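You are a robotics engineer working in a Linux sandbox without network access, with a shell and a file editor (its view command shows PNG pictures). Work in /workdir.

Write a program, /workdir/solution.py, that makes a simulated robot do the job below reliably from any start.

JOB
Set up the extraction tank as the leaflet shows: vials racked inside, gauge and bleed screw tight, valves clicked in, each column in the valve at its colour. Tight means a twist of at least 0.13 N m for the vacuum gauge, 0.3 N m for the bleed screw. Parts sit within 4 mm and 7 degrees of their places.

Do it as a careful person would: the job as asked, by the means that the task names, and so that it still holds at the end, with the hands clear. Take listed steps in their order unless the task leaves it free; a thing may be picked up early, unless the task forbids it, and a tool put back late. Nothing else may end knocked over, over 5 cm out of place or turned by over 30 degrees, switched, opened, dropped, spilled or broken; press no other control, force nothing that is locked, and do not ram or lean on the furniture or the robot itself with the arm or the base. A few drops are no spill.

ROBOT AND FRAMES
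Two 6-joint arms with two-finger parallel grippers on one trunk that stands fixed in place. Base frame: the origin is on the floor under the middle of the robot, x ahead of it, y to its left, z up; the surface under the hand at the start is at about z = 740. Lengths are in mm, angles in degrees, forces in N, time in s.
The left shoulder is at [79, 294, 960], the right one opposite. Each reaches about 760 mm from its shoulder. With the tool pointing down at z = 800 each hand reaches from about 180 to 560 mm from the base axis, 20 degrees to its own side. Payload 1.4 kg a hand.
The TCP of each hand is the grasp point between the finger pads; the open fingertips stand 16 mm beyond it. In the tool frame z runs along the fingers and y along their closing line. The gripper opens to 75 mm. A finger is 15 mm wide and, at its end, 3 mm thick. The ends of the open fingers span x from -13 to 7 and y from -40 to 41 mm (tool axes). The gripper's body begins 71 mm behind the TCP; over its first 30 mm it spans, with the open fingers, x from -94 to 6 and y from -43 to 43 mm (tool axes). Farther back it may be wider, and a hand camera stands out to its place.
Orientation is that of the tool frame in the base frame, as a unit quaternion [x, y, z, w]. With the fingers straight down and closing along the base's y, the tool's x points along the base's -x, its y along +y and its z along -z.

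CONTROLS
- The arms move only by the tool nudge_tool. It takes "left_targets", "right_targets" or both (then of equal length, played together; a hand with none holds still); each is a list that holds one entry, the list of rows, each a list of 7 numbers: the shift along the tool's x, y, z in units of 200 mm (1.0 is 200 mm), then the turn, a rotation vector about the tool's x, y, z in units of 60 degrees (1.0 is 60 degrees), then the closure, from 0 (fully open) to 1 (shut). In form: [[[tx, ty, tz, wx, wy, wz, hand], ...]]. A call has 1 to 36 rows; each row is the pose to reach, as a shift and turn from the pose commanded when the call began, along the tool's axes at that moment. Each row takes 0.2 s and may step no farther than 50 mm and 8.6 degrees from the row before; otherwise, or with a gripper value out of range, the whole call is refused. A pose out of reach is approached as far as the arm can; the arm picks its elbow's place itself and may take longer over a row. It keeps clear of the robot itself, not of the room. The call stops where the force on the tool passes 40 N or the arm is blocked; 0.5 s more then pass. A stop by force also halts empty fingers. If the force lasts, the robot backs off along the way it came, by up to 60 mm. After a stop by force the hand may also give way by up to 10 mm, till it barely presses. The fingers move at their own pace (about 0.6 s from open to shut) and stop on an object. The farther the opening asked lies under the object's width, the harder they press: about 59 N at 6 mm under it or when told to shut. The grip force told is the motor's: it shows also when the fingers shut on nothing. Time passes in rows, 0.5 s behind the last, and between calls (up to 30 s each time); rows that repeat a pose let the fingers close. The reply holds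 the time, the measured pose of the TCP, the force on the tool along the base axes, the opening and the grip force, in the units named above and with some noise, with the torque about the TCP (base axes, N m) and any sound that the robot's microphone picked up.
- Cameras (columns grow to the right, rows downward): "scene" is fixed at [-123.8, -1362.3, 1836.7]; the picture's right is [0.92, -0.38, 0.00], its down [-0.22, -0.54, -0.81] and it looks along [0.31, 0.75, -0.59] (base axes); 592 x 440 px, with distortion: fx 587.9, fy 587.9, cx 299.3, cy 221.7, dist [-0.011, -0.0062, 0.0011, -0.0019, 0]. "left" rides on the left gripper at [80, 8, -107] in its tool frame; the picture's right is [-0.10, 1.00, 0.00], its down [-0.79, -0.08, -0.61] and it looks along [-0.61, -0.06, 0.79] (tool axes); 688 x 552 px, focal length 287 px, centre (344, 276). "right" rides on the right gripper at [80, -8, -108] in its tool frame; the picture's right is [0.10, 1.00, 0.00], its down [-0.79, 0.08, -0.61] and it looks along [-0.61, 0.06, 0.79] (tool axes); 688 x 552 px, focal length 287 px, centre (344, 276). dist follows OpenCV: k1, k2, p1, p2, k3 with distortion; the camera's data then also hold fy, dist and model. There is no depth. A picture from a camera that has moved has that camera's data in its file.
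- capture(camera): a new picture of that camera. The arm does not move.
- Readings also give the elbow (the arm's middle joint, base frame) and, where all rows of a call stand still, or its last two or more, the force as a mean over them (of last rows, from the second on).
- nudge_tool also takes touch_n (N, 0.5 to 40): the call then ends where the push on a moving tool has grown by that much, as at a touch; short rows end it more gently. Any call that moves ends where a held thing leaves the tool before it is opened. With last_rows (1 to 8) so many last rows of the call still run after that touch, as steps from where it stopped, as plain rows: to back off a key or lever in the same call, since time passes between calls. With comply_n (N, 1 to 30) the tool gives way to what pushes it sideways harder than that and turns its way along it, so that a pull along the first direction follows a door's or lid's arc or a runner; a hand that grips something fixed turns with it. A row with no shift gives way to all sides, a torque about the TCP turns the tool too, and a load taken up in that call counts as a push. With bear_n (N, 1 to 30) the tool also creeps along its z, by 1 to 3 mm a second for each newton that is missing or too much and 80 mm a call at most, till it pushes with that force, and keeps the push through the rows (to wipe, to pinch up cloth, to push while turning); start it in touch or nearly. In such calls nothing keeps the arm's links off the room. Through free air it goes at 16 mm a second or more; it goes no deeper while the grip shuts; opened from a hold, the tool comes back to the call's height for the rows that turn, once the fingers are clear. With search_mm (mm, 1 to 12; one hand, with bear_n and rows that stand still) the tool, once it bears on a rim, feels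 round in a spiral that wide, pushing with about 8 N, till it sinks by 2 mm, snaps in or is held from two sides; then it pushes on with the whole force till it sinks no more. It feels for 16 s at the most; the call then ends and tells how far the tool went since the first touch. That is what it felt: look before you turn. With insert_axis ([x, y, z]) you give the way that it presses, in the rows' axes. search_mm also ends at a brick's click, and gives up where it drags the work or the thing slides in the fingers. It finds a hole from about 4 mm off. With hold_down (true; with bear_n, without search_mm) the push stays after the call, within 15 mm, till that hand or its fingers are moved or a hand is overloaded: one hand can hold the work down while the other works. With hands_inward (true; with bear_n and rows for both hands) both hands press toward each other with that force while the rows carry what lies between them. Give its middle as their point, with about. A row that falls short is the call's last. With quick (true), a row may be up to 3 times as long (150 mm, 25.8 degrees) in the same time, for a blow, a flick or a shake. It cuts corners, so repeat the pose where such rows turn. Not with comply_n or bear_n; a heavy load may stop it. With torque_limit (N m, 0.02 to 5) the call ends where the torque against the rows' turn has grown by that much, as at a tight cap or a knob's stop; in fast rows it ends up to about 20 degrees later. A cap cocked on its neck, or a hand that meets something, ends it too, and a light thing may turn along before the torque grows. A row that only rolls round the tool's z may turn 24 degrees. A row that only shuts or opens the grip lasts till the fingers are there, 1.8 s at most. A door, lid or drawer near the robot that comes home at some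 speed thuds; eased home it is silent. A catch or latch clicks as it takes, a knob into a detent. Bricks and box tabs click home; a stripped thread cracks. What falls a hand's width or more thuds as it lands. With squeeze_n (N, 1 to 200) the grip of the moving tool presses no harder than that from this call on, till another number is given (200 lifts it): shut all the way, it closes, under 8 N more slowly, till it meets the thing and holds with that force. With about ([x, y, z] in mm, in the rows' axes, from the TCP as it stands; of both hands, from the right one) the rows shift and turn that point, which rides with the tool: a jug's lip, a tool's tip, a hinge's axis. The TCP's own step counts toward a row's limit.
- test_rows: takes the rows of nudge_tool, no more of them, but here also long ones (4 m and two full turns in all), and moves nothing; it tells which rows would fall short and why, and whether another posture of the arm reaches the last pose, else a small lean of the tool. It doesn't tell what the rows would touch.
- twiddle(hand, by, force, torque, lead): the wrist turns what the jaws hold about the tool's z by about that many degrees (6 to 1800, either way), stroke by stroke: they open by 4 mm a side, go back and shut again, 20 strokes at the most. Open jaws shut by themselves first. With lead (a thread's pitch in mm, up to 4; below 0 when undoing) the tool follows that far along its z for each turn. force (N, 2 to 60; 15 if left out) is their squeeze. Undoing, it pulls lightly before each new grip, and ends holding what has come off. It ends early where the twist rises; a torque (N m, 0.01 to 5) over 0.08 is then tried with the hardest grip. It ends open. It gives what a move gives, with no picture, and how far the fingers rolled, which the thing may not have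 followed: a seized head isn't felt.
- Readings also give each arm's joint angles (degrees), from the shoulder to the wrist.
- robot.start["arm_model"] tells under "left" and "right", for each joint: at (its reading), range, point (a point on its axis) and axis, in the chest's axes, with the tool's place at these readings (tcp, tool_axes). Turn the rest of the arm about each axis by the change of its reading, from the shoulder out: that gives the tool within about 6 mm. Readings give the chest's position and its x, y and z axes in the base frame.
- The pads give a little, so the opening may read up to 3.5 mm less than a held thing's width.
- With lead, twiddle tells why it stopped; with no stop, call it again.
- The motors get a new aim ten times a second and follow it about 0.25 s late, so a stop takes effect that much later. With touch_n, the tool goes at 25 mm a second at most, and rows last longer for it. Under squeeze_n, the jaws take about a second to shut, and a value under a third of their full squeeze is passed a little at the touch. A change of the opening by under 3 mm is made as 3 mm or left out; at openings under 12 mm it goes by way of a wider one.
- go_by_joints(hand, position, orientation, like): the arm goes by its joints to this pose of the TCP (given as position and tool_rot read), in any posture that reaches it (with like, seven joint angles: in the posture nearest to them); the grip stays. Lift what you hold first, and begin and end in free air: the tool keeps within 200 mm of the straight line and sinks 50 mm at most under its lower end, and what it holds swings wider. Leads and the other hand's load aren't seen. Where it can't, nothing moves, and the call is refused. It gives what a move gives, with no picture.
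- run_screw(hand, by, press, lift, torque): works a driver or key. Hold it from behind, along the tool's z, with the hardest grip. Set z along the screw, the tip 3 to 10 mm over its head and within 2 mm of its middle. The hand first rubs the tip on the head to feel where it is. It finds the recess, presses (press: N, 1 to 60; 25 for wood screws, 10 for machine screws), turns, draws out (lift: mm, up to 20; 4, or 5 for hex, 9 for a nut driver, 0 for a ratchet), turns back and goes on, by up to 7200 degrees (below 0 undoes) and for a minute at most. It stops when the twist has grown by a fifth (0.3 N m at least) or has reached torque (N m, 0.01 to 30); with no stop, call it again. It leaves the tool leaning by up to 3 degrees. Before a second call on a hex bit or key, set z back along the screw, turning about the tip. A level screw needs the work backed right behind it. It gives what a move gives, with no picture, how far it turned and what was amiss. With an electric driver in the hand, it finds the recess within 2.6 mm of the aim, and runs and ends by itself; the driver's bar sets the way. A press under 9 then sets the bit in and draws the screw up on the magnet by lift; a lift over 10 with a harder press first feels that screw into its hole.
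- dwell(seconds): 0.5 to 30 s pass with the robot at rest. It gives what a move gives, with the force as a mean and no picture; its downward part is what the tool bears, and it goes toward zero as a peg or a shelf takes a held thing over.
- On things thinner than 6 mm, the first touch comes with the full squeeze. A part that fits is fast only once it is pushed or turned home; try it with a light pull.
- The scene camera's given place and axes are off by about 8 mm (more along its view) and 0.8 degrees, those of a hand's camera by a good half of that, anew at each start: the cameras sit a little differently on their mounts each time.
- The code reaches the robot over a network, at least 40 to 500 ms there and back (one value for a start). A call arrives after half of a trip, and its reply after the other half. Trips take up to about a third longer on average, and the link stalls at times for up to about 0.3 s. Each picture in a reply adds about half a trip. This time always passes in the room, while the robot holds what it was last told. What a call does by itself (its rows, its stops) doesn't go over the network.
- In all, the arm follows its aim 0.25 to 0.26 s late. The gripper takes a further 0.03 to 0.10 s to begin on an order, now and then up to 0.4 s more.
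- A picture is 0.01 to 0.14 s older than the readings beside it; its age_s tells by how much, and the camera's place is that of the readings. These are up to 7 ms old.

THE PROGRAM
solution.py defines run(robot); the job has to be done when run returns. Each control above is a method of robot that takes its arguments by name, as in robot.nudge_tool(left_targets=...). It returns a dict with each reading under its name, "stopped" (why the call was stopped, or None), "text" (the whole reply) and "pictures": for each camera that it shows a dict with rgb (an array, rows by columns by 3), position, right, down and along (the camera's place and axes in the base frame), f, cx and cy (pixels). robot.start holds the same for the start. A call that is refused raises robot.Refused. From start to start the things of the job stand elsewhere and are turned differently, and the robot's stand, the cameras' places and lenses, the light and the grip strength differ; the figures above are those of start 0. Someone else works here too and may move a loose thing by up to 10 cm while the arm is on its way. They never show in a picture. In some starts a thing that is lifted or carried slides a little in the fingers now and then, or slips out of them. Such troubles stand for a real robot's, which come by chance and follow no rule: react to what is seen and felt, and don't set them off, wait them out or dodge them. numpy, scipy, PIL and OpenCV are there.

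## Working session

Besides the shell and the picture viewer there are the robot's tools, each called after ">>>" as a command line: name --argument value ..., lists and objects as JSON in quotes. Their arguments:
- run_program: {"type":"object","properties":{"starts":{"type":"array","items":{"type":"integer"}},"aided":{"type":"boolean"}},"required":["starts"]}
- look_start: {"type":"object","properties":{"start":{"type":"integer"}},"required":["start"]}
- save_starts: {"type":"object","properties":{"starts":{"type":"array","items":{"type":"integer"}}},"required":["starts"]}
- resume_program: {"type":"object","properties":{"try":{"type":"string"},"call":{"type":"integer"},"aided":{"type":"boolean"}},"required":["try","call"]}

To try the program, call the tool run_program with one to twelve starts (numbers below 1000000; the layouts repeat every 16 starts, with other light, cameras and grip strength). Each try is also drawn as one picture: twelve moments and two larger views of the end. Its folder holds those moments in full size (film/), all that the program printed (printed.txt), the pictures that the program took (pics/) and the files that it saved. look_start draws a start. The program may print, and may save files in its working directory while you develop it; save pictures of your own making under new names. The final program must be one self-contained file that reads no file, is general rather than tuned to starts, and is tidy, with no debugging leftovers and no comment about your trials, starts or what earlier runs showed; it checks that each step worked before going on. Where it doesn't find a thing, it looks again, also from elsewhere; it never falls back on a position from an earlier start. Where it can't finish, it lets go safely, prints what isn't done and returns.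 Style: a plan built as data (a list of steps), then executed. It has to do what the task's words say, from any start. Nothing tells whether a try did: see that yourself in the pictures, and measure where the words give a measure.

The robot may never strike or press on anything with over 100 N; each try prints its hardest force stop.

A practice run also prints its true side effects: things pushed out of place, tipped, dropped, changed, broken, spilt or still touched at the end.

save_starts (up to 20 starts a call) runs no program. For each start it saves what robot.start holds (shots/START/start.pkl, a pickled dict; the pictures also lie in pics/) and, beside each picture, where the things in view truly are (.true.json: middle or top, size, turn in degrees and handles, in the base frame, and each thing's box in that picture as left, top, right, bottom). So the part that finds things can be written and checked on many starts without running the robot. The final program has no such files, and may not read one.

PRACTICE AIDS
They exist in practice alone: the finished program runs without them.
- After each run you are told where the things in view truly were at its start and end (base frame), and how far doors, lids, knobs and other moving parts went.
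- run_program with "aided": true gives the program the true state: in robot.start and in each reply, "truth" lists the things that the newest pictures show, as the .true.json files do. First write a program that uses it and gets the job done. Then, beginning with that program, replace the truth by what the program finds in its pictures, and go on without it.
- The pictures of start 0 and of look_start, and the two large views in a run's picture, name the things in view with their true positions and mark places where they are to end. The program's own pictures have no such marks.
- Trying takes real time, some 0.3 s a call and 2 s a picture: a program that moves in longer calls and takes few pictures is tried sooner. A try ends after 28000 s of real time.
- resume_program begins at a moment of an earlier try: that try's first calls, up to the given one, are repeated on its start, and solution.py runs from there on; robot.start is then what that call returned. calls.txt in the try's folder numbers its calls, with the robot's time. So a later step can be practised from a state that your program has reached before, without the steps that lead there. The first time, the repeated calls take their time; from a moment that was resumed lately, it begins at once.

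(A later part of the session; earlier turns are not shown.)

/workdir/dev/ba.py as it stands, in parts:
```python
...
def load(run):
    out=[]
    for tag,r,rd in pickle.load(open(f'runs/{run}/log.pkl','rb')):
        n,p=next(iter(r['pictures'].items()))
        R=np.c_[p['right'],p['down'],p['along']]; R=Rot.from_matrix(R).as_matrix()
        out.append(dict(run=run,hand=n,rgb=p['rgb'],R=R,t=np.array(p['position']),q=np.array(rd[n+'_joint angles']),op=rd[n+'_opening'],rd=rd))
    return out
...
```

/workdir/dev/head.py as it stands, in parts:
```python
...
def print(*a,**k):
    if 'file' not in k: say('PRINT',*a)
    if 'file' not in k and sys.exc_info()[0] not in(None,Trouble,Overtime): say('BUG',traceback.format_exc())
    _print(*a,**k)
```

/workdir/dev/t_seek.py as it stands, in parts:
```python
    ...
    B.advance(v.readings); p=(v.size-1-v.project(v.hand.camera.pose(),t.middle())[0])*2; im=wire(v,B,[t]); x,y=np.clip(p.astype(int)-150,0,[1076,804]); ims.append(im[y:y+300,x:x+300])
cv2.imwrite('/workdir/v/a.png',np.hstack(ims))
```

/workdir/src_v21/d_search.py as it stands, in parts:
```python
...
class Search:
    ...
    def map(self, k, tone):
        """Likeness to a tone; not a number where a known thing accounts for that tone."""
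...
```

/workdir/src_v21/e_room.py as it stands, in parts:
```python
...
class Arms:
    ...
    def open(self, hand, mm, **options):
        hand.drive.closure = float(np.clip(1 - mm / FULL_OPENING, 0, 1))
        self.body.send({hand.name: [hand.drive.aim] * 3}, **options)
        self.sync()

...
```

>>> run_program --starts '[99,72,89,78,80,81,84,91,92,93,102,143]' --aided false

```text
start 99: the program ran to its end; ended at 2424 s after 968 calls; force stops 0; side effects: none; picture: runs/022_start99/film.png
truly, at the start (base frame, mm): vacuum tank middle [468.0, -21.0, 788.0], turned -96.0 degrees; vial rack middle [195.0, 7.0, 775.0], turned 85.0 degrees; tank lid middle [329.0, -40.0, 758.0], turned -95.0 degrees; collection vial middle [219.0, -212.0, 778.0], turned -90.0 degrees; extraction column middle [367.0, 216.0, 775.0], turned 127.0 degrees; collection vial middle [267.0, -212.0, 778.0], turned -90.0 degrees; extraction column middle [203.0, 214.0, 775.0], turned -82.0 degrees; collection vial middle [315.0, -212.0, 778.0], turned -90.0 degrees; extraction column middle [513.0, 242.0, 775.0], turned -102.0 degrees; collection vial middle [363.0, -212.0, 778.0], turned -90.0 degrees; extraction column middle [263.0, 258.0, 781.0], turned -91.0 degrees; collection vial middle [411.0, -212.0, 778.0], turned -90.0 degrees; extraction column middle [308.0, 322.0, 775.0], turned 23.0 degrees; vacuum gauge middle [330.0, -280.0, 756.0], turned 176.0 degrees; bleed screw middle [499.0, -201.0, 753.0], turned -47.0 degrees; flow valve middle [219.0, 170.0, 762.0], turned -90.0 degrees
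truly, at the end (base frame, mm): vacuum tank middle [405.0, -20.0, 788.0], turned -90.0 degrees; vial rack middle [403.0, -21.0, 791.0], turned 90.0 degrees; tank lid middle [406.0, -20.0, 848.0], turned -90.0 degrees; extraction column middle [404.0, 48.0, 904.0], turned -143.0 degrees; extraction column middle [405.0, 13.0, 903.0], turned -12.0 degrees; extraction column middle [405.0, -20.0, 903.0], turned -147.0 degrees; extraction column middle [406.0, -54.0, 903.0], turned -167.0 degrees; extraction column middle [406.0, -88.0, 903.0], turned -81.0 degrees; vacuum gauge middle [405.0, 92.0, 873.0], turned -93.0 degrees; bleed screw middle [406.0, -132.0, 870.0], turned -31.0 degrees; flow valve middle [405.0, 48.0, 863.0], turned 180.0 degrees; flow valve middle [406.0, -20.0, 862.0], turned -134.0 degrees; flow valve middle [406.0, -54.0, 862.0], turned -106.0 degrees; flow valve middle [405.0, 14.0, 862.0], turned -134.0 degrees; flow valve middle [406.0, -88.0, 862.0], turned 165.0 degrees; filter funnel middle [246.0, 378.0, 772.0], turned -90.0 degrees
Trying again, since the valve has slipped out.
Trying again, since the valve has slipped out.
Trying again, since the fingers don't get round the purple column.
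The tank is set up.

start 72: the program ran to its end; ended at 1979 s after 1001 calls; force stops 0; side effects: none; picture: runs/022_start72/film.png
truly, at the start (base frame, mm): vacuum tank middle [543.0, -76.0, 788.0], turned -84.0 degrees; vial rack middle [256.0, -77.0, 775.0], turned -95.0 degrees; tank lid middle [390.0, -93.0, 758.0], turned -89.0 degrees; collection vial middle [269.0, -262.0, 778.0], turned -90.0 degrees; extraction column middle [456.0, 273.0, 775.0], turned -76.0 degrees; collection vial middle [317.0, -262.0, 778.0], turned -90.0 degrees; extraction column middle [281.0, 250.0, 775.0], turned 8.0 degrees; collection vial middle [365.0, -262.0, 778.0], turned -90.0 degrees; extraction column middle [461.0, 192.0, 781.0], turned -90.0 degrees; collection vial middle [413.0, -262.0, 778.0], turned -90.0 degrees; extraction column middle [384.0, 251.0, 775.0], turned -6.0 degrees; collection vial middle [461.0, -262.0, 778.0], turned -90.0 degrees; extraction column middle [365.0, 192.0, 781.0], turned -90.0 degrees; vacuum gauge middle [410.0, -377.0, 756.0], turned -54.0 degrees; bleed screw middle [390.0, -317.0, 753.0], turned 6.0 degrees; flow valve middle [269.0, 120.0, 762.0], turned -90.0 degrees
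truly, at the end (base frame, mm): vacuum tank middle [399.0, -85.0, 788.0], turned -90.0 degrees; vial rack middle [401.0, -84.0, 791.0], turned -90.0 degrees; tank lid middle [399.0, -86.0, 848.0], turned -90.0 degrees; collection vial middle [401.0, -153.0, 793.0], turned -14.0 degrees; extraction column middle [400.0, -18.0, 903.0], turned -121.0 degrees; collection vial middle [401.0, -119.0, 793.0], turned -76.0 degrees; extraction column middle [400.0, -52.0, 903.0], turned -38.0 degrees; extraction column middle [400.0, -86.0, 903.0], turned -119.0 degrees; extraction column middle [399.0, -121.0, 904.0], turned -65.0 degrees; extraction column middle [399.0, -153.0, 903.0], turned -134.0 degrees; vacuum gauge middle [400.0, 26.0, 873.0], turned 6.0 degrees; bleed screw middle [399.0, -198.0, 870.0], turned 27.0 degrees; flow valve middle [400.0, -18.0, 862.0], turned -119.0 degrees; flow valve middle [400.0, -86.0, 862.0], turned 165.0 degrees; flow valve middle [400.0, -52.0, 862.0], turned -89.0 degrees; flow valve middle [399.0, -120.0, 863.0], turned -149.0 degrees
Trying again, since the fingers don't get round the valve.
Trying again, since the fingers don't get round the valve.
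The tank is set up.

start 89: the program ran to its end; ended at 2894 s after 1208 calls; force stops 1, the hardest at 40 N; side effects: spe column yellow on the floor; picture: runs/022_start89/film.png
truly, at the start (base frame, mm): vacuum tank middle [601.0, -31.0, 788.0], turned 87.0 degrees; vial rack middle [315.0, -55.0, 775.0], turned -96.0 degrees; tank lid middle [443.0, -41.0, 758.0], turned -85.0 degrees; collection vial middle [325.0, -222.0, 778.0], turned -91.0 degrees; extraction column middle [596.0, 247.0, 775.0], turned 106.0 degrees; collection vial middle [373.0, -223.0, 778.0], turned -91.0 degrees; extraction column middle [284.0, 337.0, 775.0], turned 13.0 degrees; collection vial middle [421.0, -224.0, 778.0], turned -91.0 degrees; extraction column middle [558.0, 303.0, 775.0], turned -159.0 degrees; collection vial middle [469.0, -225.0, 778.0], turned -91.0 degrees; extraction column middle [357.0, 298.0, 775.0], turned -167.0 degrees; collection vial middle [517.0, -226.0, 778.0], turned -91.0 degrees; extraction column middle [415.0, 242.0, 781.0], turned -90.0 degrees; vacuum gauge middle [433.0, -341.0, 756.0], turned 176.0 degrees; bleed screw middle [552.0, -344.0, 753.0], turned 66.0 degrees; flow valve middle [277.0, 165.0, 747.0], turned -99.0 degrees
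truly, at the end (base frame, mm): vacuum tank middle [409.0, -52.0, 788.0], turned 90.0 degrees; vial rack middle [408.0, -52.0, 791.0], turned -90.0 degrees; tank lid middle [410.0, -52.0, 848.0], turned -90.0 degrees; extraction column middle [596.0, 247.0, 775.0], turned 106.0 degrees; extraction column middle [161.0, 367.0, 9.0], turned -83.0 degrees; extraction column middle [409.0, -52.0, 903.0], turned 157.0 degrees; extraction column middle [410.0, -86.0, 903.0], turned 148.0 degrees; extraction column middle [409.0, -120.0, 903.0], turned -120.0 degrees; vacuum gauge middle [410.0, 60.0, 873.0], turned -139.0 degrees; bleed screw middle [409.0, -164.0, 870.0], turned 95.0 degrees; flow valve middle [410.0, 16.0, 862.0], turned -138.0 degrees; flow valve middle [410.0, -18.0, 862.0], turned -147.0 degrees; flow valve middle [409.0, -52.0, 862.0], turned -151.0 degrees; filter funnel middle [346.0, 378.0, 772.0], turned -91.0 degrees; clamp ring middle [322.0, 470.0, 750.0], turned -90.0 degrees; hose coupling middle [322.0, -420.0, 746.0], turned -90.0 degrees
Trying again, since the fingers don't get round the yellow column.
Trying again, since the fingers don't get round the yellow column.
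Trying again, since the yellow column has slipped out.
Trouble with column 4 in its valve: the yellow column is nowhere to be seen.
Trouble with column 4 in its valve: the yellow column is nowhere to be seen.
Trying again, since the yellow column is nowhere to be seen.
Trouble with column 4 in its valve: the yellow column is nowhere to be seen.
Not done: column 4 in its valve; column 5 in its valve; checking the lid and the columns.

start 78: the program ran to its end; ended at 2132 s after 882 calls; force stops 1, the hardest at 40 N; side effects: none; picture: runs/022_start78/film.png
truly, at the start (base frame, mm): vacuum tank middle [650.0, -166.0, 788.0], turned -95.0 degrees; vial rack middle [397.0, -181.0, 775.0], turned -95.0 degrees; tank lid middle [492.0, -170.0, 758.0], turned -90.0 degrees; collection vial middle [343.0, -364.0, 778.0], turned -91.0 degrees; extraction column middle [525.0, 116.0, 775.0], turned -67.0 degrees; collection vial middle [391.0, -365.0, 778.0], turned -91.0 degrees; extraction column middle [368.0, 171.0, 775.0], turned 118.0 degrees; collection vial middle [439.0, -366.0, 778.0], turned -91.0 degrees; extraction column middle [597.0, 144.0, 775.0], turned -114.0 degrees; collection vial middle [487.0, -367.0, 778.0], turned -91.0 degrees; extraction column middle [473.0, 163.0, 775.0], turned 57.0 degrees; collection vial middle [535.0, -369.0, 778.0], turned -91.0 degrees; extraction column middle [465.0, 92.0, 781.0], turned -90.0 degrees; vacuum gauge middle [417.0, -476.0, 756.0], turned 10.0 degrees; bleed screw middle [502.0, -452.0, 753.0], turned -169.0 degrees; flow valve middle [345.0, 39.0, 747.0], turned 85.0 degrees
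truly, at the end (base frame, mm): vacuum tank middle [420.0, -181.0, 788.0], turned -90.0 degrees; vial rack middle [418.0, -180.0, 791.0], turned -90.0 degrees; tank lid middle [419.0, -180.0, 848.0], turned -90.0 degrees; collection vial middle [418.0, -248.0, 793.0], turned -15.0 degrees; extraction column middle [418.0, -112.0, 903.0], turned -97.0 degrees; collection vial middle [418.0, -214.0, 793.0], turned -78.0 degrees; extraction column middle [420.0, -145.0, 904.0], turned 73.0 degrees; collection vial middle [418.0, -180.0, 793.0], turned -61.0 degrees; extraction column middle [419.0, -180.0, 903.0], turned -145.0 degrees; collection vial middle [418.0, -147.0, 793.0], turned -46.0 degrees; extraction column middle [419.0, -214.0, 903.0], turned -3.0 degrees; extraction column middle [419.0, -247.0, 903.0], turned -135.0 degrees; vacuum gauge middle [419.0, -68.0, 873.0], turned 57.0 degrees; bleed screw middle [419.0, -292.0, 870.0], turned -154.0 degrees; flow valve middle [419.0, -146.0, 863.0], turned 164.0 degrees; flow valve middle [419.0, -180.0, 862.0], turned -164.0 degrees
The tank is set up.

start 80: the program ran to its end; ended at 3028 s after 1096 calls; force stops 0; side effects: spe column yellow on the floor; picture: runs/022_start80/film.png
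truly, at the start (base frame, mm): vacuum tank middle [592.0, -125.0, 788.0], turned -94.0 degrees; vial rack middle [350.0, -142.0, 775.0], turned -93.0 degrees; tank lid middle [470.0, -125.0, 758.0], turned -93.0 degrees; collection vial middle [338.0, -340.0, 778.0], turned -90.0 degrees; extraction column middle [411.0, 189.0, 775.0], turned -176.0 degrees; collection vial middle [386.0, -340.0, 778.0], turned -90.0 degrees; extraction column middle [299.0, 201.0, 775.0], turned 143.0 degrees; collection vial middle [434.0, -340.0, 778.0], turned -90.0 degrees; extraction column middle [609.0, 93.0, 775.0], turned -32.0 degrees; collection vial middle [482.0, -339.0, 778.0], turned -90.0 degrees; extraction column middle [407.0, 228.0, 775.0], turned 77.0 degrees; collection vial middle [530.0, -339.0, 778.0], turned -90.0 degrees; extraction column middle [392.0, 139.0, 781.0], turned -89.0 degrees; vacuum gauge middle [487.0, -488.0, 756.0], turned -168.0 degrees; bleed screw middle [508.0, -401.0, 753.0], turned 106.0 degrees; flow valve middle [279.0, -4.0, 747.0], turned 172.0 degrees
truly, at the end (base frame, mm): vacuum tank middle [415.0, -126.0, 788.0], turned -90.0 degrees; vial rack middle [414.0, -124.0, 791.0], turned -90.0 degrees; tank lid middle [415.0, -126.0, 848.0], turned -90.0 degrees; extraction column middle [415.0, -126.0, 903.0], turned -64.0 degrees; collection vial middle [414.0, -158.0, 793.0], turned -59.0 degrees; extraction column middle [415.0, -160.0, 903.0], turned 37.0 degrees; collection vial middle [414.0, -192.0, 793.0], turned -14.0 degrees; extraction column middle [415.0, -193.0, 903.0], turned -151.0 degrees; vacuum gauge middle [416.0, -14.0, 873.0], turned -116.0 degrees; bleed screw middle [415.0, -238.0, 870.0],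 turned 138.0 degrees; flow valve middle [415.0, -160.0, 862.0], turned -165.0 degrees; flow valve middle [415.0, -58.0, 862.0], turned -149.0 degrees; flow valve middle [415.0, -194.0, 862.0], turned 165.0 degrees; flow valve middle [415.0, -92.0, 862.0], turned -119.0 degrees; flow valve middle [415.0, -126.0, 862.0], turned -106.0 degrees; clamp ring middle [322.0, 370.0, 750.0], turned -90.0 degrees
Trying again, since the yellow column is nowhere to be seen.
Trouble with column 4 in its valve: the yellow column is nowhere to be seen.
Trouble with column 4 in its valve: the yellow column is nowhere to be seen.
Trouble with column 4 in its valve: the yellow column is nowhere to be seen.
Not done: column 4 in its valve; column 5 in its valve; checking the lid and the columns.

start 81: the program ran to its end; ended at 2146 s after 981 calls; force stops 1, the hardest at 40 N; side effects: none; picture: runs/022_start81/film.png
truly, at the start (base frame, mm): vacuum tank middle [617.0, -206.0, 788.0], turned -91.0 degrees; vial rack middle [351.0, -259.0, 775.0], turned -91.0 degrees; tank lid middle [473.0, -241.0, 758.0], turned -91.0 degrees; collection vial middle [456.0, -425.0, 778.0], turned -89.0 degrees; extraction column middle [521.0, 105.0, 775.0], turned -29.0 degrees; collection vial middle [504.0, -424.0, 778.0], turned -89.0 degrees; extraction column middle [331.0, 112.0, 775.0], turned 133.0 degrees; collection vial middle [552.0, -423.0, 778.0], turned -89.0 degrees; extraction column middle [690.0, -13.0, 775.0], turned -163.0 degrees; collection vial middle [600.0, -422.0, 778.0], turned -89.0 degrees; extraction column middle [417.0, 42.0, 781.0], turned -90.0 degrees; collection vial middle [648.0, -421.0, 778.0], turned -89.0 degrees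; extraction column middle [562.0, 112.0, 775.0], turned 23.0 degrees; vacuum gauge middle [397.0, -492.0, 756.0], turned -100.0 degrees; bleed screw middle [475.0, -519.0, 753.0], turned 163.0 degrees; flow valve middle [344.0, 1.0, 747.0], turned -170.0 degrees
truly, at the end (base frame, mm): vacuum tank middle [426.0, -242.0, 788.0], turned -89.0 degrees; vial rack middle [427.0, -240.0, 791.0], turned -89.0 degrees; tank lid middle [426.0, -241.0, 848.0], turned -89.0 degrees; collection vial middle [427.0, -308.0, 793.0], turned -78.0 degrees; extraction column middle [425.0, -175.0, 903.0], turned -73.0 degrees; collection vial middle [427.0, -274.0, 793.0], turned -76.0 degrees; extraction column middle [425.0, -207.0, 903.0], turned -4.0 degrees; collection vial middle [427.0, -240.0, 793.0], turned -76.0 degrees; extraction column middle [426.0, -242.0, 903.0], turned 168.0 degrees; collection vial middle [426.0, -206.0, 793.0], turned -84.0 degrees; extraction column middle [426.0, -276.0, 903.0], turned -122.0 degrees; collection vial middle [426.0, -172.0, 793.0], turned -78.0 degrees; extraction column middle [427.0, -310.0, 903.0], turned -26.0 degrees; vacuum gauge middle [424.0, -129.0, 873.0], turned -49.0 degrees; bleed screw middle [427.0, -353.0, 870.0], turned 163.0 degrees; flow valve middle [426.0, -242.0, 862.0], turned -179.0 degrees
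Trying again, since the fingers don't get round the valve.
Trying again, since the fingers don't get round the green column.
The tank is set up.

start 84: the program ran to its end; ended at 1875 s after 955 calls; force stops 0; side effects: none; picture: runs/022_start84/film.png
truly, at the start (base frame, mm): vacuum tank middle [501.0, -217.0, 788.0], turned -92.0 degrees; vial rack middle [269.0, -230.0, 775.0], turned -79.0 degrees; tank lid middle [392.0, -220.0, 758.0], turned -90.0 degrees; collection vial middle [269.0, -412.0, 778.0], turned -90.0 degrees; extraction column middle [444.0, 127.0, 775.0], turned 11.0 degrees; collection vial middle [317.0, -412.0, 778.0], turned -90.0 degrees; extraction column middle [242.0, 107.0, 775.0], turned 107.0 degrees; collection vial middle [365.0, -412.0, 778.0], turned -90.0 degrees; extraction column middle [537.0, 115.0, 775.0], turned 146.0 degrees; collection vial middle [413.0, -412.0, 778.0], turned -90.0 degrees; extraction column middle [373.0, 126.0, 775.0], turned 168.0 degrees; collection vial middle [461.0, -412.0, 778.0], turned -90.0 degrees; extraction column middle [365.0, 42.0, 781.0], turned -90.0 degrees; vacuum gauge middle [422.0, -575.0, 756.0], turned -5.0 degrees; bleed screw middle [520.0, -521.0, 753.0], turned 134.0 degrees; flow valve middle [220.0, -25.0, 747.0], turned 43.0 degrees
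truly, at the end (base frame, mm): vacuum tank middle [412.0, -218.0, 788.0], turned -90.0 degrees; vial rack middle [411.0, -217.0, 791.0], turned -90.0 degrees; tank lid middle [413.0, -219.0, 848.0], turned -90.0 degrees; collection vial middle [411.0, -149.0, 793.0], turned -45.0 degrees; extraction column middle [414.0, -151.0, 903.0], turned -79.0 degrees; collection vial middle [411.0, -183.0, 793.0], turned -77.0 degrees; extraction column middle [412.0, -185.0, 903.0], turned -149.0 degrees; collection vial middle [411.0, -217.0, 793.0], turned -61.0 degrees; extraction column middle [413.0, -219.0, 903.0], turned 88.0 degrees; collection vial middle [411.0, -251.0, 793.0], turned 13.0 degrees; extraction column middle [413.0, -253.0, 903.0], turned 168.0 degrees; collection vial middle [410.0, -285.0, 793.0], turned -1.0 degrees; extraction column middle [413.0, -287.0, 903.0], turned -135.0 degrees; vacuum gauge middle [412.0, -107.0, 873.0], turned 50.0 degrees; bleed screw middle [413.0, -331.0, 870.0], turned 165.0 degrees; flow valve middle [413.0, -219.0, 862.0], turned -166.0 degrees
Trying again, since the fingers don't get round the valve.
The tank is set up.

start 91: the program ran to its end; ended at 1897 s after 895 calls; force stops 1, the hardest at 40 N; side effects: none; picture: runs/022_start91/film.png
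truly, at the start (base frame, mm): vacuum tank middle [627.0, -111.0, 788.0], turned -89.0 degrees; vial rack middle [351.0, -109.0, 775.0], turned -88.0 degrees; tank lid middle [479.0, -124.0, 758.0], turned -95.0 degrees; collection vial middle [392.0, -307.0, 778.0], turned -87.0 degrees; extraction column middle [639.0, 190.0, 775.0], turned 35.0 degrees; collection vial middle [440.0, -305.0, 778.0], turned -87.0 degrees; extraction column middle [348.0, 190.0, 775.0], turned -159.0 degrees; collection vial middle [488.0, -302.0, 778.0], turned -87.0 degrees; extraction column middle [689.0, 149.0, 775.0], turned 116.0 degrees; collection vial middle [536.0, -300.0, 778.0], turned -87.0 degrees; extraction column middle [395.0, 179.0, 775.0], turned 133.0 degrees; collection vial middle [584.0, -297.0, 778.0], turned -87.0 degrees; extraction column middle [480.0, 198.0, 775.0], turned 117.0 degrees; vacuum gauge middle [449.0, -432.0, 756.0], turned -62.0 degrees; bleed screw middle [556.0, -398.0, 753.0], turned -118.0 degrees; flow valve middle [343.0, 41.0, 747.0], turned -14.0 degrees
truly, at the end (base frame, mm): vacuum tank middle [423.0, -112.0, 788.0], turned -90.0 degrees; vial rack middle [424.0, -110.0, 791.0], turned -90.0 degrees; tank lid middle [424.0, -113.0, 848.0], turned -90.0 degrees; extraction column middle [423.0, -45.0, 903.0], turned 7.0 degrees; extraction column middle [424.0, -78.0, 903.0], turned 171.0 degrees; extraction column middle [425.0, -113.0, 904.0], turned 85.0 degrees; collection vial middle [424.0, -144.0, 793.0], turned -73.0 degrees; extraction column middle [424.0, -146.0, 903.0], turned 28.0 degrees; collection vial middle [425.0, -178.0, 793.0], turned -89.0 degrees; extraction column middle [424.0, -181.0, 903.0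], turned 87.0 degrees; vacuum gauge middle [423.0, -1.0, 873.0], turned -17.0 degrees; bleed screw middle [424.0, -225.0, 870.0], turned -88.0 degrees; flow valve middle [424.0, -113.0, 863.0], turned -154.0 degrees; flow valve middle [424.0, -146.0, 862.0], turned -161.0 degrees; flow valve middle [423.0, -79.0, 862.0], turned -112.0 degrees; flow valve middle [423.0, -45.0, 862.0], turned 178.0 degrees
The tank is set up.

start 92: the program ran to its end; ended at 2116 s after 1123 calls; force stops 0; side effects: none; picture: runs/022_start92/film.png
truly, at the start (base frame, mm): vacuum tank middle [578.0, -113.0, 788.0], turned -101.0 degrees; vial rack middle [309.0, -111.0, 775.0], turned -91.0 degrees; tank lid middle [434.0, -149.0, 758.0], turned -86.0 degrees; collection vial middle [324.0, -333.0, 778.0], turned -90.0 degrees; extraction column middle [488.0, 127.0, 781.0], turned -93.0 degrees; collection vial middle [372.0, -333.0, 778.0], turned -90.0 degrees; extraction column middle [400.0, 210.0, 775.0], turned 13.0 degrees; collection vial middle [420.0, -333.0, 778.0], turned -90.0 degrees; extraction column middle [614.0, 67.0, 775.0], turned -155.0 degrees; collection vial middle [468.0, -333.0, 778.0], turned -90.0 degrees; extraction column middle [392.0, 132.0, 781.0], turned -93.0 degrees; collection vial middle [516.0, -333.0, 778.0], turned -90.0 degrees; extraction column middle [495.0, 222.0, 775.0], turned 36.0 degrees; vacuum gauge middle [372.0, -463.0, 756.0], turned 173.0 degrees; bleed screw middle [472.0, -399.0, 753.0], turned -170.0 degrees; flow valve middle [321.0, 43.0, 747.0], turned 73.0 degrees
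truly, at the end (base frame, mm): vacuum tank middle [414.0, -139.0, 788.0], turned -90.0 degrees; vial rack middle [412.0, -139.0, 791.0], turned -91.0 degrees; tank lid middle [414.0, -139.0, 848.0], turned -90.0 degrees; extraction column middle [415.0, -71.0, 903.0], turned -122.0 degrees; extraction column middle [415.0, -106.0, 903.0], turned -17.0 degrees; collection vial middle [413.0, -139.0, 793.0], turned -75.0 degrees; extraction column middle [414.0, -139.0, 903.0], turned 176.0 degrees; collection vial middle [412.0, -173.0, 793.0], turned -76.0 degrees; extraction column middle [414.0, -173.0, 903.0], turned -153.0 degrees; collection vial middle [411.0, -208.0, 793.0], turned -91.0 degrees; extraction column middle [414.0, -207.0, 903.0], turned -31.0 degrees; vacuum gauge middle [415.0, -27.0, 873.0], turned -136.0 degrees; bleed screw middle [414.0, -251.0, 870.0], turned -154.0 degrees; flow valve middle [415.0, -105.0, 862.0], turned 165.0 degrees; flow valve middle [414.0, -139.0, 862.0], turned -147.0 degrees; flow valve middle [415.0, -71.0, 862.0], turned -15.0 degrees
Trying again, since the left hand can't reach that far.
Trying again, since the left hand can't reach that far.
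Trying again, since the fingers have missed the valve.
Trying again, since the fingers don't get round the valve.
The tank is set up.

start 93: the program ran to its end; ended at 1668 s after 822 calls; force stops 0; side effects: none; picture: runs/022_start93/film.png
truly, at the start (base frame, mm): vacuum tank middle [482.0, -156.0, 788.0], turned -94.0 degrees; vial rack middle [221.0, -184.0, 775.0], turned -84.0 degrees; tank lid middle [322.0, -158.0, 758.0], turned -90.0 degrees; collection vial middle [257.0, -363.0, 778.0], turned -89.0 degrees; extraction column middle [363.0, 92.0, 781.0], turned -90.0 degrees; collection vial middle [305.0, -362.0, 778.0], turned -89.0 degrees; extraction column middle [196.0, 139.0, 775.0], turned -105.0 degrees; collection vial middle [353.0, -361.0, 778.0], turned -89.0 degrees; extraction column middle [477.0, 99.0, 775.0], turned 122.0 degrees; collection vial middle [401.0, -360.0, 778.0], turned -89.0 degrees; extraction column middle [297.0, 157.0, 775.0], turned -11.0 degrees; collection vial middle [449.0, -359.0, 778.0], turned -89.0 degrees; extraction column middle [426.0, 178.0, 775.0], turned -169.0 degrees; vacuum gauge middle [282.0, -487.0, 756.0], turned 175.0 degrees; bleed screw middle [493.0, -452.0, 753.0], turned -94.0 degrees; flow valve middle [231.0, 51.0, 747.0], turned -173.0 degrees
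truly, at the end (base frame, mm): vacuum tank middle [407.0, -155.0, 788.0], turned -90.0 degrees; vial rack middle [405.0, -155.0, 791.0], turned -89.0 degrees; tank lid middle [407.0, -155.0, 848.0], turned -90.0 degrees; collection vial middle [405.0, -87.0, 793.0], turned 46.0 degrees; extraction column middle [408.0, -88.0, 903.0], turned -104.0 degrees; collection vial middle [405.0, -121.0, 793.0], turned -58.0 degrees; extraction column middle [407.0, -121.0, 903.0], turned 45.0 degrees; collection vial middle [405.0, -155.0, 793.0], turned -58.0 degrees; extraction column middle [407.0, -155.0, 903.0], turned 92.0 degrees; collection vial middle [406.0, -189.0, 793.0], turned -58.0 degrees; extraction column middle [408.0, -189.0, 903.0], turned 3.0 degrees; collection vial middle [406.0, -224.0, 793.0], turned 1.0 degrees; extraction column middle [409.0, -223.0, 904.0], turned 163.0 degrees; vacuum gauge middle [407.0, -43.0, 873.0], turned -90.0 degrees; bleed screw middle [408.0, -267.0, 870.0], turned -78.0 degrees; flow valve middle [408.0, -189.0, 862.0], turned -165.0 degrees
The tank is set up.

start 102: the program ran to its end; ended at 2128 s after 1118 calls; force stops 1, the hardest at 40 N; side effects: none; picture: runs/022_start102/film.png
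truly, at the start (base frame, mm): vacuum tank middle [587.0, -130.0, 788.0], turned -96.0 degrees; vial rack middle [329.0, -152.0, 775.0], turned -86.0 degrees; tank lid middle [433.0, -144.0, 758.0], turned -95.0 degrees; collection vial middle [319.0, -312.0, 778.0], turned -90.0 degrees; extraction column middle [563.0, 183.0, 775.0], turned 27.0 degrees; collection vial middle [367.0, -312.0, 778.0], turned -90.0 degrees; extraction column middle [319.0, 142.0, 781.0], turned -90.0 degrees; collection vial middle [415.0, -312.0, 778.0], turned -90.0 degrees; extraction column middle [588.0, 234.0, 775.0], turned 41.0 degrees; collection vial middle [463.0, -312.0, 778.0], turned -90.0 degrees; extraction column middle [352.0, 192.0, 748.0], turned 18.0 degrees; collection vial middle [511.0, -312.0, 778.0], turned -90.0 degrees; extraction column middle [415.0, 142.0, 781.0], turned -90.0 degrees; vacuum gauge middle [470.0, -481.0, 756.0], turned -48.0 degrees; bleed screw middle [482.0, -401.0, 753.0], turned 59.0 degrees; flow valve middle [300.0, 24.0, 747.0], turned 85.0 degrees
truly, at the end (base frame, mm): vacuum tank middle [415.0, -144.0, 788.0], turned -89.0 degrees; vial rack middle [414.0, -145.0, 791.0], turned -90.0 degrees; tank lid middle [416.0, -143.0, 848.0], turned -90.0 degrees; collection vial middle [414.0, -213.0, 793.0], turned -11.0 degrees; extraction column middle [416.0, -77.0, 903.0], turned -3.0 degrees; collection vial middle [414.0, -179.0, 793.0], turned -90.0 degrees; extraction column middle [415.0, -109.0, 903.0], turned 67.0 degrees; collection vial middle [414.0, -145.0, 793.0], turned -59.0 degrees; extraction column middle [416.0, -144.0, 903.0], turned -7.0 degrees; extraction column middle [416.0, -177.0, 903.0],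 turned -165.0 degrees; extraction column middle [416.0, -211.0, 903.0], turned -135.0 degrees; vacuum gauge middle [415.0, -31.0, 873.0], turned 17.0 degrees; bleed screw middle [417.0, -255.0, 870.0], turned 89.0 degrees; flow valve middle [416.0, -109.0, 862.0], turned -60.0 degrees; flow valve middle [416.0, -177.0, 862.0], turned 105.0 degrees; flow valve middle [415.0, -75.0, 862.0], turned 79.0 degrees
Trying again, since there is no room for the hand at the valve.
The tank is set up.

start 143: the program ran to its end; ended at 2084 s after 1066 calls; force stops 0; side effects: none; picture: runs/022_start143/film.png
truly, at the start (base frame, mm): vacuum tank middle [617.0, -74.0, 788.0], turned -92.0 degrees; vial rack middle [357.0, -67.0, 775.0], turned -90.0 degrees; tank lid middle [494.0, -91.0, 758.0], turned 96.0 degrees; collection vial middle [362.0, -283.0, 778.0], turned -84.0 degrees; extraction column middle [622.0, 235.0, 775.0], turned -155.0 degrees; collection vial middle [409.0, -278.0, 778.0], turned -84.0 degrees; extraction column middle [356.0, 255.0, 775.0], turned -30.0 degrees; collection vial middle [457.0, -273.0, 778.0], turned -84.0 degrees; extraction column middle [530.0, 145.0, 760.0], turned -21.0 degrees; collection vial middle [505.0, -268.0, 778.0], turned -84.0 degrees; extraction column middle [541.0, 248.0, 775.0], turned -79.0 degrees; collection vial middle [553.0, -263.0, 778.0], turned -84.0 degrees; extraction column middle [465.0, 192.0, 781.0], turned -90.0 degrees; vacuum gauge middle [354.0, -352.0, 756.0], turned -74.0 degrees; bleed screw middle [461.0, -398.0, 753.0], turned -82.0 degrees; flow valve middle [385.0, 153.0, 747.0], turned 147.0 degrees
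truly, at the end (base frame, mm): vacuum tank middle [426.0, -74.0, 788.0], turned -90.0 degrees; vial rack middle [428.0, -75.0, 791.0], turned -90.0 degrees; tank lid middle [427.0, -74.0, 848.0], turned 90.0 degrees; extraction column middle [427.0, -142.0, 904.0], turned 161.0 degrees; extraction column middle [427.0, -107.0, 903.0], turned -59.0 degrees; extraction column middle [427.0, -74.0, 903.0], turned -18.0 degrees; extraction column middle [426.0, -40.0, 903.0], turned -127.0 degrees; collection vial middle [428.0, -143.0, 793.0], turned -85.0 degrees; extraction column middle [427.0, -6.0, 904.0], turned 75.0 degrees; vacuum gauge middle [427.0, -186.0, 873.0], turned -61.0 degrees; bleed screw middle [426.0, 38.0, 870.0], turned 8.0 degrees; flow valve middle [427.0, -74.0, 862.0], turned -148.0 degrees; flow valve middle [427.0, -108.0, 862.0], turned -15.0 degrees; flow valve middle [427.0, -6.0, 863.0], turned -133.0 degrees; flow valve middle [427.0, -142.0, 863.0], turned -166.0 degrees; clamp ring middle [372.0, 420.0, 750.0], turned -90.0 degrees
Trying again, since the fingers have missed the gauge.
Trying again, since there is no room for the hand at the screw.
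Trying again, since there is no room for the hand at the valve.
Trying again, since the fingers don't get round the red column.
The tank is set up.
```

```bash
cd /workdir; ls runs/022_start80 runs/022_start89; ls runs/022_start80/pics | wc -l; tail -n 5 runs/022_start80/calls.txt | cut -c1-400; cat dev/again.py; cat dev/head.py
```

```text
runs/022_start80:
calls.txt
film
film.png
pics
printed.txt
solution.py

runs/022_start89:
calls.txt
film
film.png
pics
printed.txt
solution.py
548
1092 2994.7 s nudge_tool
1093 2995.1 s capture
1094 2999.6 s nudge_tool
1095 3000.0 s capture
1096 3027.4 s nudge_tool
"""again.py run step-name-part [src]: replays a step of a run offline with the run's own source, printing each move"""
import sys,pickle,os,glob
run,part=sys.argv[1:3]; sys.path.insert(0,'/workdir/dev'); import rep
os.chdir('/tmp'); exec(compile(open(f'/workdir/runs/{run}/solution.py').read(),'sol','exec'))
run=sys.argv[1]; LOG=sys.stdout
S=[s for n,s in pickle.load(open(f'/workdir/runs/{run}/states.pkl','rb')) if part in n][0]
R=rep.Replay(run); R.k=S['call']; robot=Recorder(R); robot.calls=[None]*R.k; job=Job(robot); restore(job,S); LIMIT=STEP_LIMIT=1e9
def f(s,r,b,h,path,*a,**k):
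    T=h.forward(path[-1])[0]; d=h.drive
    return ['      move',h.name[0],T[:3,3],'miss',h.pose()[:3,3]-T[:3,3],'dq',np.degrees(h.q-path[-1]),'aim-q',np.degrees(d.aim-h.q),'band',np.degrees(d.lag[:,1])]
trace(Arms,'follow',f)
if len(sys.argv)>3: exec(open(sys.argv[3]).read())
step=[s for s in PLAN if part in s[0]][0]
try: step[1](job,*step[2:])
except (rep.End,Trouble) as e: print('END',e)

# ======== development only
import pickle, time, sys, traceback, re
np.set_printoptions(precision=1,suppress=True,linewidth=190)
LOG=open('log.txt','w'); REC=[None]; LOOKS=[]; TRUTH=[]; STATES=[]
def say(*a): print('%4d %5.0f'%(len(REC[0].calls),REC[0].clock) if REC[0] else '',*a,file=LOG,flush=True)
class Recorder:
    """keeps every call and reply, so that a run can be replayed offline"""
    def __init__(s,robot): s.r=robot; s.start=robot.start; s.Refused=robot.Refused; s.calls=[]; s.npic=0; s.clock=0; REC[0]=s
    def __getattr__(s,name):
        def call(**k):
            if s.clock>min(LIMIT,T0[0]+STEP_LIMIT): raise Overtime()
            try: r=getattr(s.r,name)(**k)
            except s.r.Refused as e: s.calls.append((name,k,str(e))); say('REFUSED',name,e); raise
            small=r
            if r.get('pictures'): small={**r,'pictures':{n:{**p,'rgb':s.npic} for n,p in r['pictures'].items()}}
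            s.calls.append((name,k,small)); s.npic+=name=='capture'; s.clock=r.get('clock',s.clock)
            if r.get('truth'): TRUTH[:]=r['truth']
            if name not in('capture','test_rows'):
                t=' | '.join(l for l in r['text'].split('\n') if l.strip() and not l.startswith(('stops so','hardest')) and ('reach' in l or not re.match(r'(clock|left|right|chest)[ _:]',l)))
                if t or r['stopped']: say('     <%s>'%name,r['stopped'] or '',t[:400])
            return r
        return call
    def save(s):
        pickle.dump((dict(s.start),s.calls),open('calls.pkl','wb')); pickle.dump(LOOKS,open('looks.pkl','wb')); pickle.dump(STATES,open('states.pkl','wb'))
def dump(belief):
    return dict(things=[(t.kind,None if t.local is None else t.pose(),t.sunk_to,t.lost) for t in belief.things if t.shape],area=belief.area,
                hands={n:(h.errors,h.camera.local) for n,h in belief.hands.items()})
def state(job):
    B=job.belief; idx=lambda t:None if t is None else t.name if isinstance(t,Hand) else B.things.index(t)
    return dict(call=len(REC[0].calls),things=[(t.kind,t.local,idx(t.parent),t.lost,t.sunk_to,t.fast,t.goal and tuple(t.goal._replace(host=idx(t.goal.host)))) for t in B.things],area=B.area,edge=B.edge,cov=B.cov.astype(np.float32),
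                hands={n:dict(errors=h.errors,grey=h.grey,held=idx(h.held),gripped=h.gripped,drive={k:np.copy(v) for k,v in vars(h.drive).items() if k not in('chain','name')}) for n,h in B.hands.items()})
def restore(job,S):
    B=job.belief; get=lambda i:None if i is None else B.hands[i] if isinstance(i,str) else B.things[i]
    for t,(k,local,parent,lost,sunk,fast,goal) in zip(B.things,S['things']): t.local,t.parent,t.lost,t.sunk_to,t.fast,t.goal=local,get(parent),lost,sunk,fast,goal and Seat(get(goal[0]),*goal[1:])
    B.area,B.cov=S['area'],S['cov'].astype(float); B.edge=S.get('edge',B.area[0,0])
    for n,h in B.hands.items():
        d=S['hands'][n]; h.errors,h.grey,h.held,h.gripped=d['errors'],d['grey'],get(d['held']),d['gripped']
        for k,v in d['drive'].items(): setattr(h.drive,k,v if v.ndim else v.item())
        h.q,h.opening=h.drive.q,h.drive.opening
def true(name):
    return [(t['centre'],t['yaw'],t['tilt']) for t in TRUTH if name in t['name']]
def which(robot):
    S={0:-123.8,1:343.5,2:180.3,3:-171.7,4:141.2,5:171.1,6:-85.6,7:166.2,8:221.7,9:230.7,10:51.,11:19.2,12:-40.2,13:57.6,14:71.9,15:260.1}
    return min(S,key=lambda k:abs(S[k]-robot.start['pictures']['scene']['position'][0]))
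def trace(cls,name,after=None,before=None):
    if not hasattr(cls,name): return
    f=getattr(cls,name)
    def g(self,*a,**k):
        b=before(self,*a,**k) if before else None
        r=f(self,*a,**k)
        if after:
            t=after(self,r,b,*a,**k)
            if t: say(*t)
        return r
    setattr(cls,name,g)
def rel(t,seat):
    return t.pose()[:3,3]-seat_frame(seat)[:3,3], 'lean %.1f'%offset_from(t,seat)[2]
def posed(T): return '(%d %d %d y%.0f p%.0f)'%(*T[:3,3],heading(T[:3,1])-90,np.degrees(np.arctan2(T[:3,2]@cross(T[:3,1],UP),-T[2,2])))
def alpha(g): return np.degrees(np.arctan2(g.frame[0,2],-g.frame[2,2]))
def _look(s,r,b,hand,*a,**k):
    LOOKS.append(dict(call=len(REC[0].calls),eye=hand.camera.pose(),things=[(t.kind,t.pose(),r.get(t)) for t in s.belief.known()]))
    held=[h.held for h in s.belief.hands.values() if h.held]
    o=['  look',hand.name[0],' '.join('%s%.2f'%(t.kind[:3],v) for t,v in r.items() if v<.6 or t in held)]
    if held and b is not None: o+=['shift',held[0].local[:3,3]-b[:3,3],'%.1fdeg'%gap(held[0].local,b)[1]]
    return o
trace(Eyes,'look',_look,lambda s,hand,*a,**k:next((h.held.local for h in s.belief.hands.values() if h.held),None))
trace(Eyes,'side_look',lambda s,r,b,h,p:['  side look',b,'->',off(h),'lean %.1f'%offset_from(h.held,SEAT[0])[2]],lambda s,h,p:off(h))
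trace(Eyes,'relocate',lambda s,r,b,t,*a,**k:['  RELOCATED' if t.lost or b is None or norm(b-t.middle())>4 else '  stays',t.kind,b,'->',t.middle(),'axis',t.pose()[:3,2],'LOST'*bool(t.lost),t.parent and t.parent.kind],lambda s,t,*a,**k:(say('  relocate',t.kind),None if t.local is None else t.middle())[1])
trace(Eyes,'slide',lambda s,r,b,v,t:r and ['  SLID',t.kind,len(v),r[1]])
trace(Eyes,'bears_out',lambda s,r,b,t,v:['  found' if r else '  PHANTOM',t.kind,t.middle()])
trace(Eyes,'comb',None,lambda s,t,*a:say('  COMB',t.kind))
_shown=is_shown
def is_shown(t,sights,*a):
    r=_shown(t,sights,*a)
    if not r: say('  not shown',t.kind,t.middle(),[round(sh[t],2) for sh in sights if t in sh])
    return r
trace(Planner,'plan',lambda s,r,b,seat,*a,**k:[' plan',s.thing.kind,s.thing.middle(),'axis',s.thing.pose()[:3,2]]+([r[1].name,'a%.0f w%.0f'%(alpha(r[2]),r[2].width),apply(r[2].frame,PADS),'cost %.1f'%r[0],'' if r[3] is seat else 'STOP %s %s'%(seat_frame(r[3])[:3,3],r[3].host and r[3].host.kind)] if r else ['NO PLAN'])+['TIGHT'*(s.tight<0),'%.1fs'%(time.process_time()-b)],lambda *a,**k:time.process_time())
trace(Hands,'upright_grip',lambda s,r,b,t,*a:[' upright',t.kind,r[0].name,'a%.0f'%alpha(r[1]),apply(r[1].frame,PADS)])
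trace(Hands,'straddle',lambda s,r,b,h,t,g,*a,**k:['  straddle',posed(r.frame),'err',(h.pose()-r.frame)[:3,3],'open %.0f'%r.opening] if r else ['  MOVED',t.kind])
trace(Hands,'grasp',lambda s,r,b,h,t,g,*a,**k:r and ['  grasp %.1f/%.1f'%(h.opening,g.width)])
trace(Hands,'carry',lambda s,r,b,h,seat,*a,**k:['  carry',posed(h.pose()),'open %.1f'%h.opening,*rel(h.held,seat)])
SEAT=[None]
trace(Hands,'carry',None,lambda s,h,seat:SEAT.__setitem__(0,seat))
trace(Hands,'grasp',lambda s,r,b,h,t,g:r and t.kind=='valve' and t.goal and abs(h.source.frame[2,2])>.9 and ['  axis before',h.source.frame[:3,2]*57])
trace(Hands,'click',None,lambda s,h,t,g,seat:SEAT.__setitem__(0,seat))
def off(h):
    T=seat_frame(SEAT[0]); return h.held.pose()[:3,3]-T[:3,3]
trace(Hands,'lower',lambda s,r,b,h,g,*a,**k:['   lower',b,'->',off(h),'F',h.drive.force],lambda s,h,g,*a,**k:off(h))
trace(Hands,'bear',lambda s,r,b,h,f0,f1:f1 and h.held and ['    push %.0f'%f1,off(h),'F',h.drive.force,'lean %.1f'%offset_from(h.held,SEAT[0])[2]])
trace(Hands,'swing',lambda s,r,b,h,T,c,a0,a1,n=0,*a,**k:n and ['   swing %.0f..%.0f'%(a0,a1),r,'at %.0f'%np.degrees(angle_about(UP,T[:3,1],h.pose()[:3,1])),'ft %.2f'%h.drive.torque[2],'err',(h.pose()-turned(T,c,a1))[:3,3],'o %.1f'%h.opening])
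trace(Eyes,'front_edge',lambda s,r,b,v:['  bench at %.0f, parts from %.0f'%(r,s.belief.area[0,0])])
trace(Hands,'has_entered',lambda s,r,b,h,seat,*a,**k:['  entered' if r else '  NOT ENTERED',*rel(h.held,seat),'fast'*bool(h.held.fast)])
trace(Hands,'transfer',lambda s,r,b,h,t,g,seat:[' put' if r else ' NOT PUT',t.kind,*rel(t,seat)])
trace(Hands,'tighten',lambda s,r,b,t,seat:[' tightened',t.kind,*rel(t,seat)])
trace(Hands,'abandon',None,lambda s,h:say('  ABANDON',h.held.kind))
trace(Hands,'draw',lambda s,r,b,t,g,*a,**k:[' drawn',b,'->',t.pose()[:3,3],'goal',g[:3,3],'yaw %.1f'%heading(t.pose()[:3,0])],lambda s,t,*a,**k:t.pose()[:3,3])
trace(Eyes,'check_ends',lambda s,r,b,v,t:b@t.pose()[:3,2]<0 and ['  FLIPPED',t.kind,t.middle()],lambda s,v,t:t.pose()[:3,2])
trace(Eyes,'has_come_along',lambda s,r,b,*a:r and ['  CAME ALONG'])
trace(Hands,'sink',lambda s,r,b,h,*a:['   sink',b,'->',off(h),'F',h.drive.force],lambda s,h,*a:off(h))
LIMIT=3400; STEP_LIMIT=750; T0=[0]
class Overtime(BaseException): pass
def execute(robot,plan,S=None):
    robot=Recorder(robot); job=Job(robot); failed=0
    if S: restore(job,S)
    try:
        for step in plan:
            say('STEP',step[0]); T0[0]=max(T0[0],robot.clock); STATES.append((step[0],state(job)))
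            if not perform(job,*step):
                STATES.append(('failed',state(job))); print('FAILED',step[0]); failed+=1
                break
            if step[1] is Job.survey: pickle.dump(dump(job.belief),open('survey.pkl','wb')); say('lost',[t.kind for t in job.belief.things if t.lost])
            robot.save()
        perform(job,'clear',Job.stand_clear)
        for t in job.belief.known():
            if t.parent is not None: say('final',t.kind,t.local[:3,3],t.local[:3,2]*57)
    except (Exception,Overtime): say(traceback.format_exc()); print(traceback.format_exc()[-300:])
    finally: robot.save(); _print('clock %.0f pics %d cpu %.0f'%(robot.clock,robot.npic,time.process_time()))
def run(robot): execute(robot,PLAN)
_print=print
def print(*a,**k):
    if 'file' not in k: say('PRINT',*a)
    if 'file' not in k and sys.exc_info()[0] not in(None,Trouble,Overtime): say('BUG',traceback.format_exc())
    _print(*a,**k)
```

View /workdir/runs/022_start80/film.png

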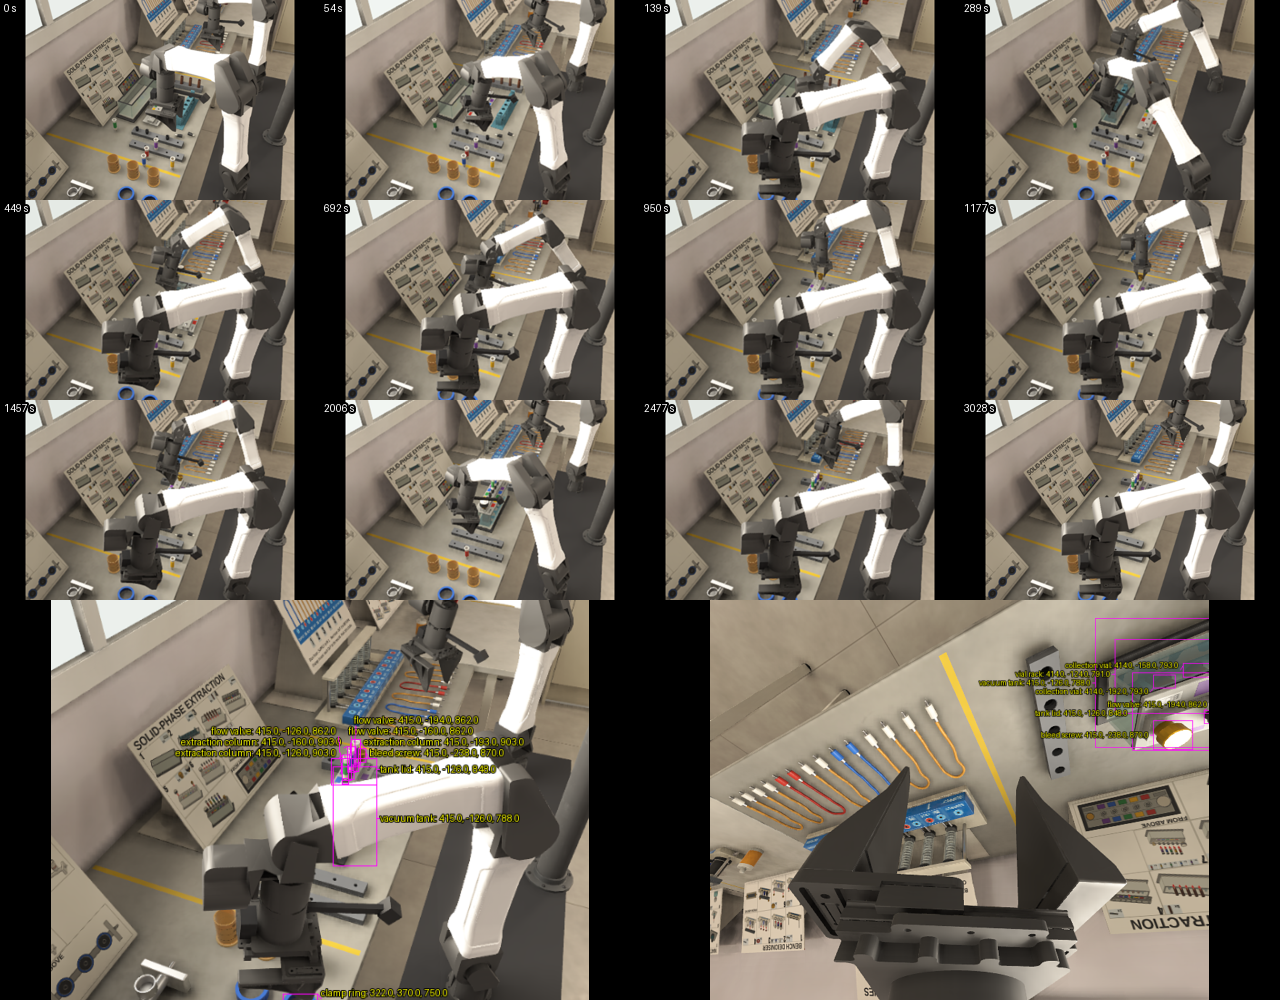

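```bash
cd /workdir; ls runs/022_start80/pics | head -6; ls runs/022_start80/film; cat runs/022_start80/pics/$(ls runs/022_start80/pics | grep json | sed -n 20p); cat dev/crop.py; head -5 runs/022_start80/calls.txt; grep -v "nudge_tool$\|capture$" runs/022_start80/calls.txt | head
```

```text
000_left.json
000_left.png
000_right.json
000_right.png
000_scene.json
000_scene.png
00_0s.png
01_54s.png
02_139s.png
03_289s.png
04_449s.png
05_692s.png
06_950s.png
07_1177s.png
08_1457s.png
09_2006s.png
10_2477s.png
11_3028s.png
{"position": [466.8, -207.3, 901.0], "right": [-0.9997, -0.0151, 0.022], "down": [0.0022, 0.7747, 0.6322], "along": [-0.0266, 0.6321, -0.7744], "f": 287.0, "cx": 344.0, "cy": 276.0, "age_s": 0.042}import sys; sys.path.insert(0,'/workdir/dev')
from rep import *
# crop.py run x,y,z calls.. : crops round a point by the nominal camera
run=sys.argv[1]; P=np.array(eval(sys.argv[2]),float); calls=load_calls(run)[1]; ims=[]
ks=[k for k in range(int(sys.argv[3]),int(sys.argv[4])) if calls[k][0]=='capture']
for k in ks:
    p=list(full(calls[k][2])['pictures'].values())[0]; d=P-np.array(p['position']); l=np.array([d@p['right'],d@p['down'],d@p['along']])
    if l[2]<30: continue
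    px=np.array([p['cx'],p['cy']])+p['f']*l[:2]/l[2]
    if not(20<px[0]<668 and 20<px[1]<532) or norm(d)>float(sys.argv[5]): continue
    r=60; x,y=int(np.clip(px[0],r,688-r)),int(np.clip(px[1],r,552-r))
    im=np.ascontiguousarray(cv2.resize(p['rgb'][y-r:y+r,x-r:x+r,::-1],None,fx=2.5,fy=2.5,interpolation=cv2.INTER_CUBIC)[::-1,::-1]); cv2.putText(im,'%d %dmm'%(k+1,norm(d)),(4,14),0,.5,(0,255,255),1); ims.append(im)
sheet(ims[:15],5,'v/a.png')
1 3.4 s nudge_tool
2 8.0 s nudge_tool
3 8.4 s capture
4 13.1 s nudge_tool
5 13.5 s capture
```

```bash
cd /workdir; ls runs/022_start80/pics | sed -n 7,16p; cat > dev/pcrop.py <<'E'
"""pcrop.py run x,y,z first last [radius] [every]: crops round a point in the pictures of any run, by the nominal camera"""
import sys,glob,json,cv2,numpy as np
run=sys.argv[1]; P=np.array(eval(sys.argv[2]),float); a,b=map(int,sys.argv[3:5]); r=int(sys.argv[5]) if len(sys.argv)>5 else 45
caps=[l.split() for l in open(f'/workdir/runs/{run}/calls.txt') if 'capture' in l]
files=[f for f in sorted(glob.glob(f'/workdir/runs/{run}/pics/*.json')) if '/000_' not in f and '.true' not in f]
ims=[]
for f,c in zip(files,caps):
    if not a<=int(c[0])<=b: continue
    p=json.load(open(f)); d=P-np.array(p['position']); l=np.array([d@p['right'],d@p['down'],d@p['along']])
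    if l[2]<30: continue
    px=np.array([p['cx'],p['cy']])+p['f']*l[:2]/l[2]
    if not(15<px[0]<673 and 15<px[1]<400): continue
    im=cv2.imread(f[:-4]+'png'); x,y=int(np.clip(px[0],r,688-r)),int(np.clip(px[1],r,552-r))
    im=np.ascontiguousarray(cv2.resize(im[y-r:y+r,x-r:x+r],(150,150),interpolation=cv2.INTER_CUBIC)[::-1,::-1]); cv2.putText(im,'%s %ds %s'%(c[0],float(c[1]),f.split('/')[-1][:5]),(2,12),0,.42,(0,255,255),1); ims.append(im)
print(len(files),len(caps),len(ims))
if len(ims)>48: ims=[ims[int(k)] for k in np.linspace(0,len(ims)-1,48)]
ims+=[ims[0]*0]*(-len(ims)%8)
cv2.imwrite('/workdir/v/a.png',np.vstack([np.hstack(ims[k:k+8]) for k in range(0,len(ims),8)]))
E
python dev/pcrop.py 022_start80 299,201,775 0 1100
```

```text
004_right.json
004_right.png
007_right.json
007_right.png
009_right.json
009_right.png
012_right.json
012_right.png
015_right.json
015_right.png
271 271 76
```

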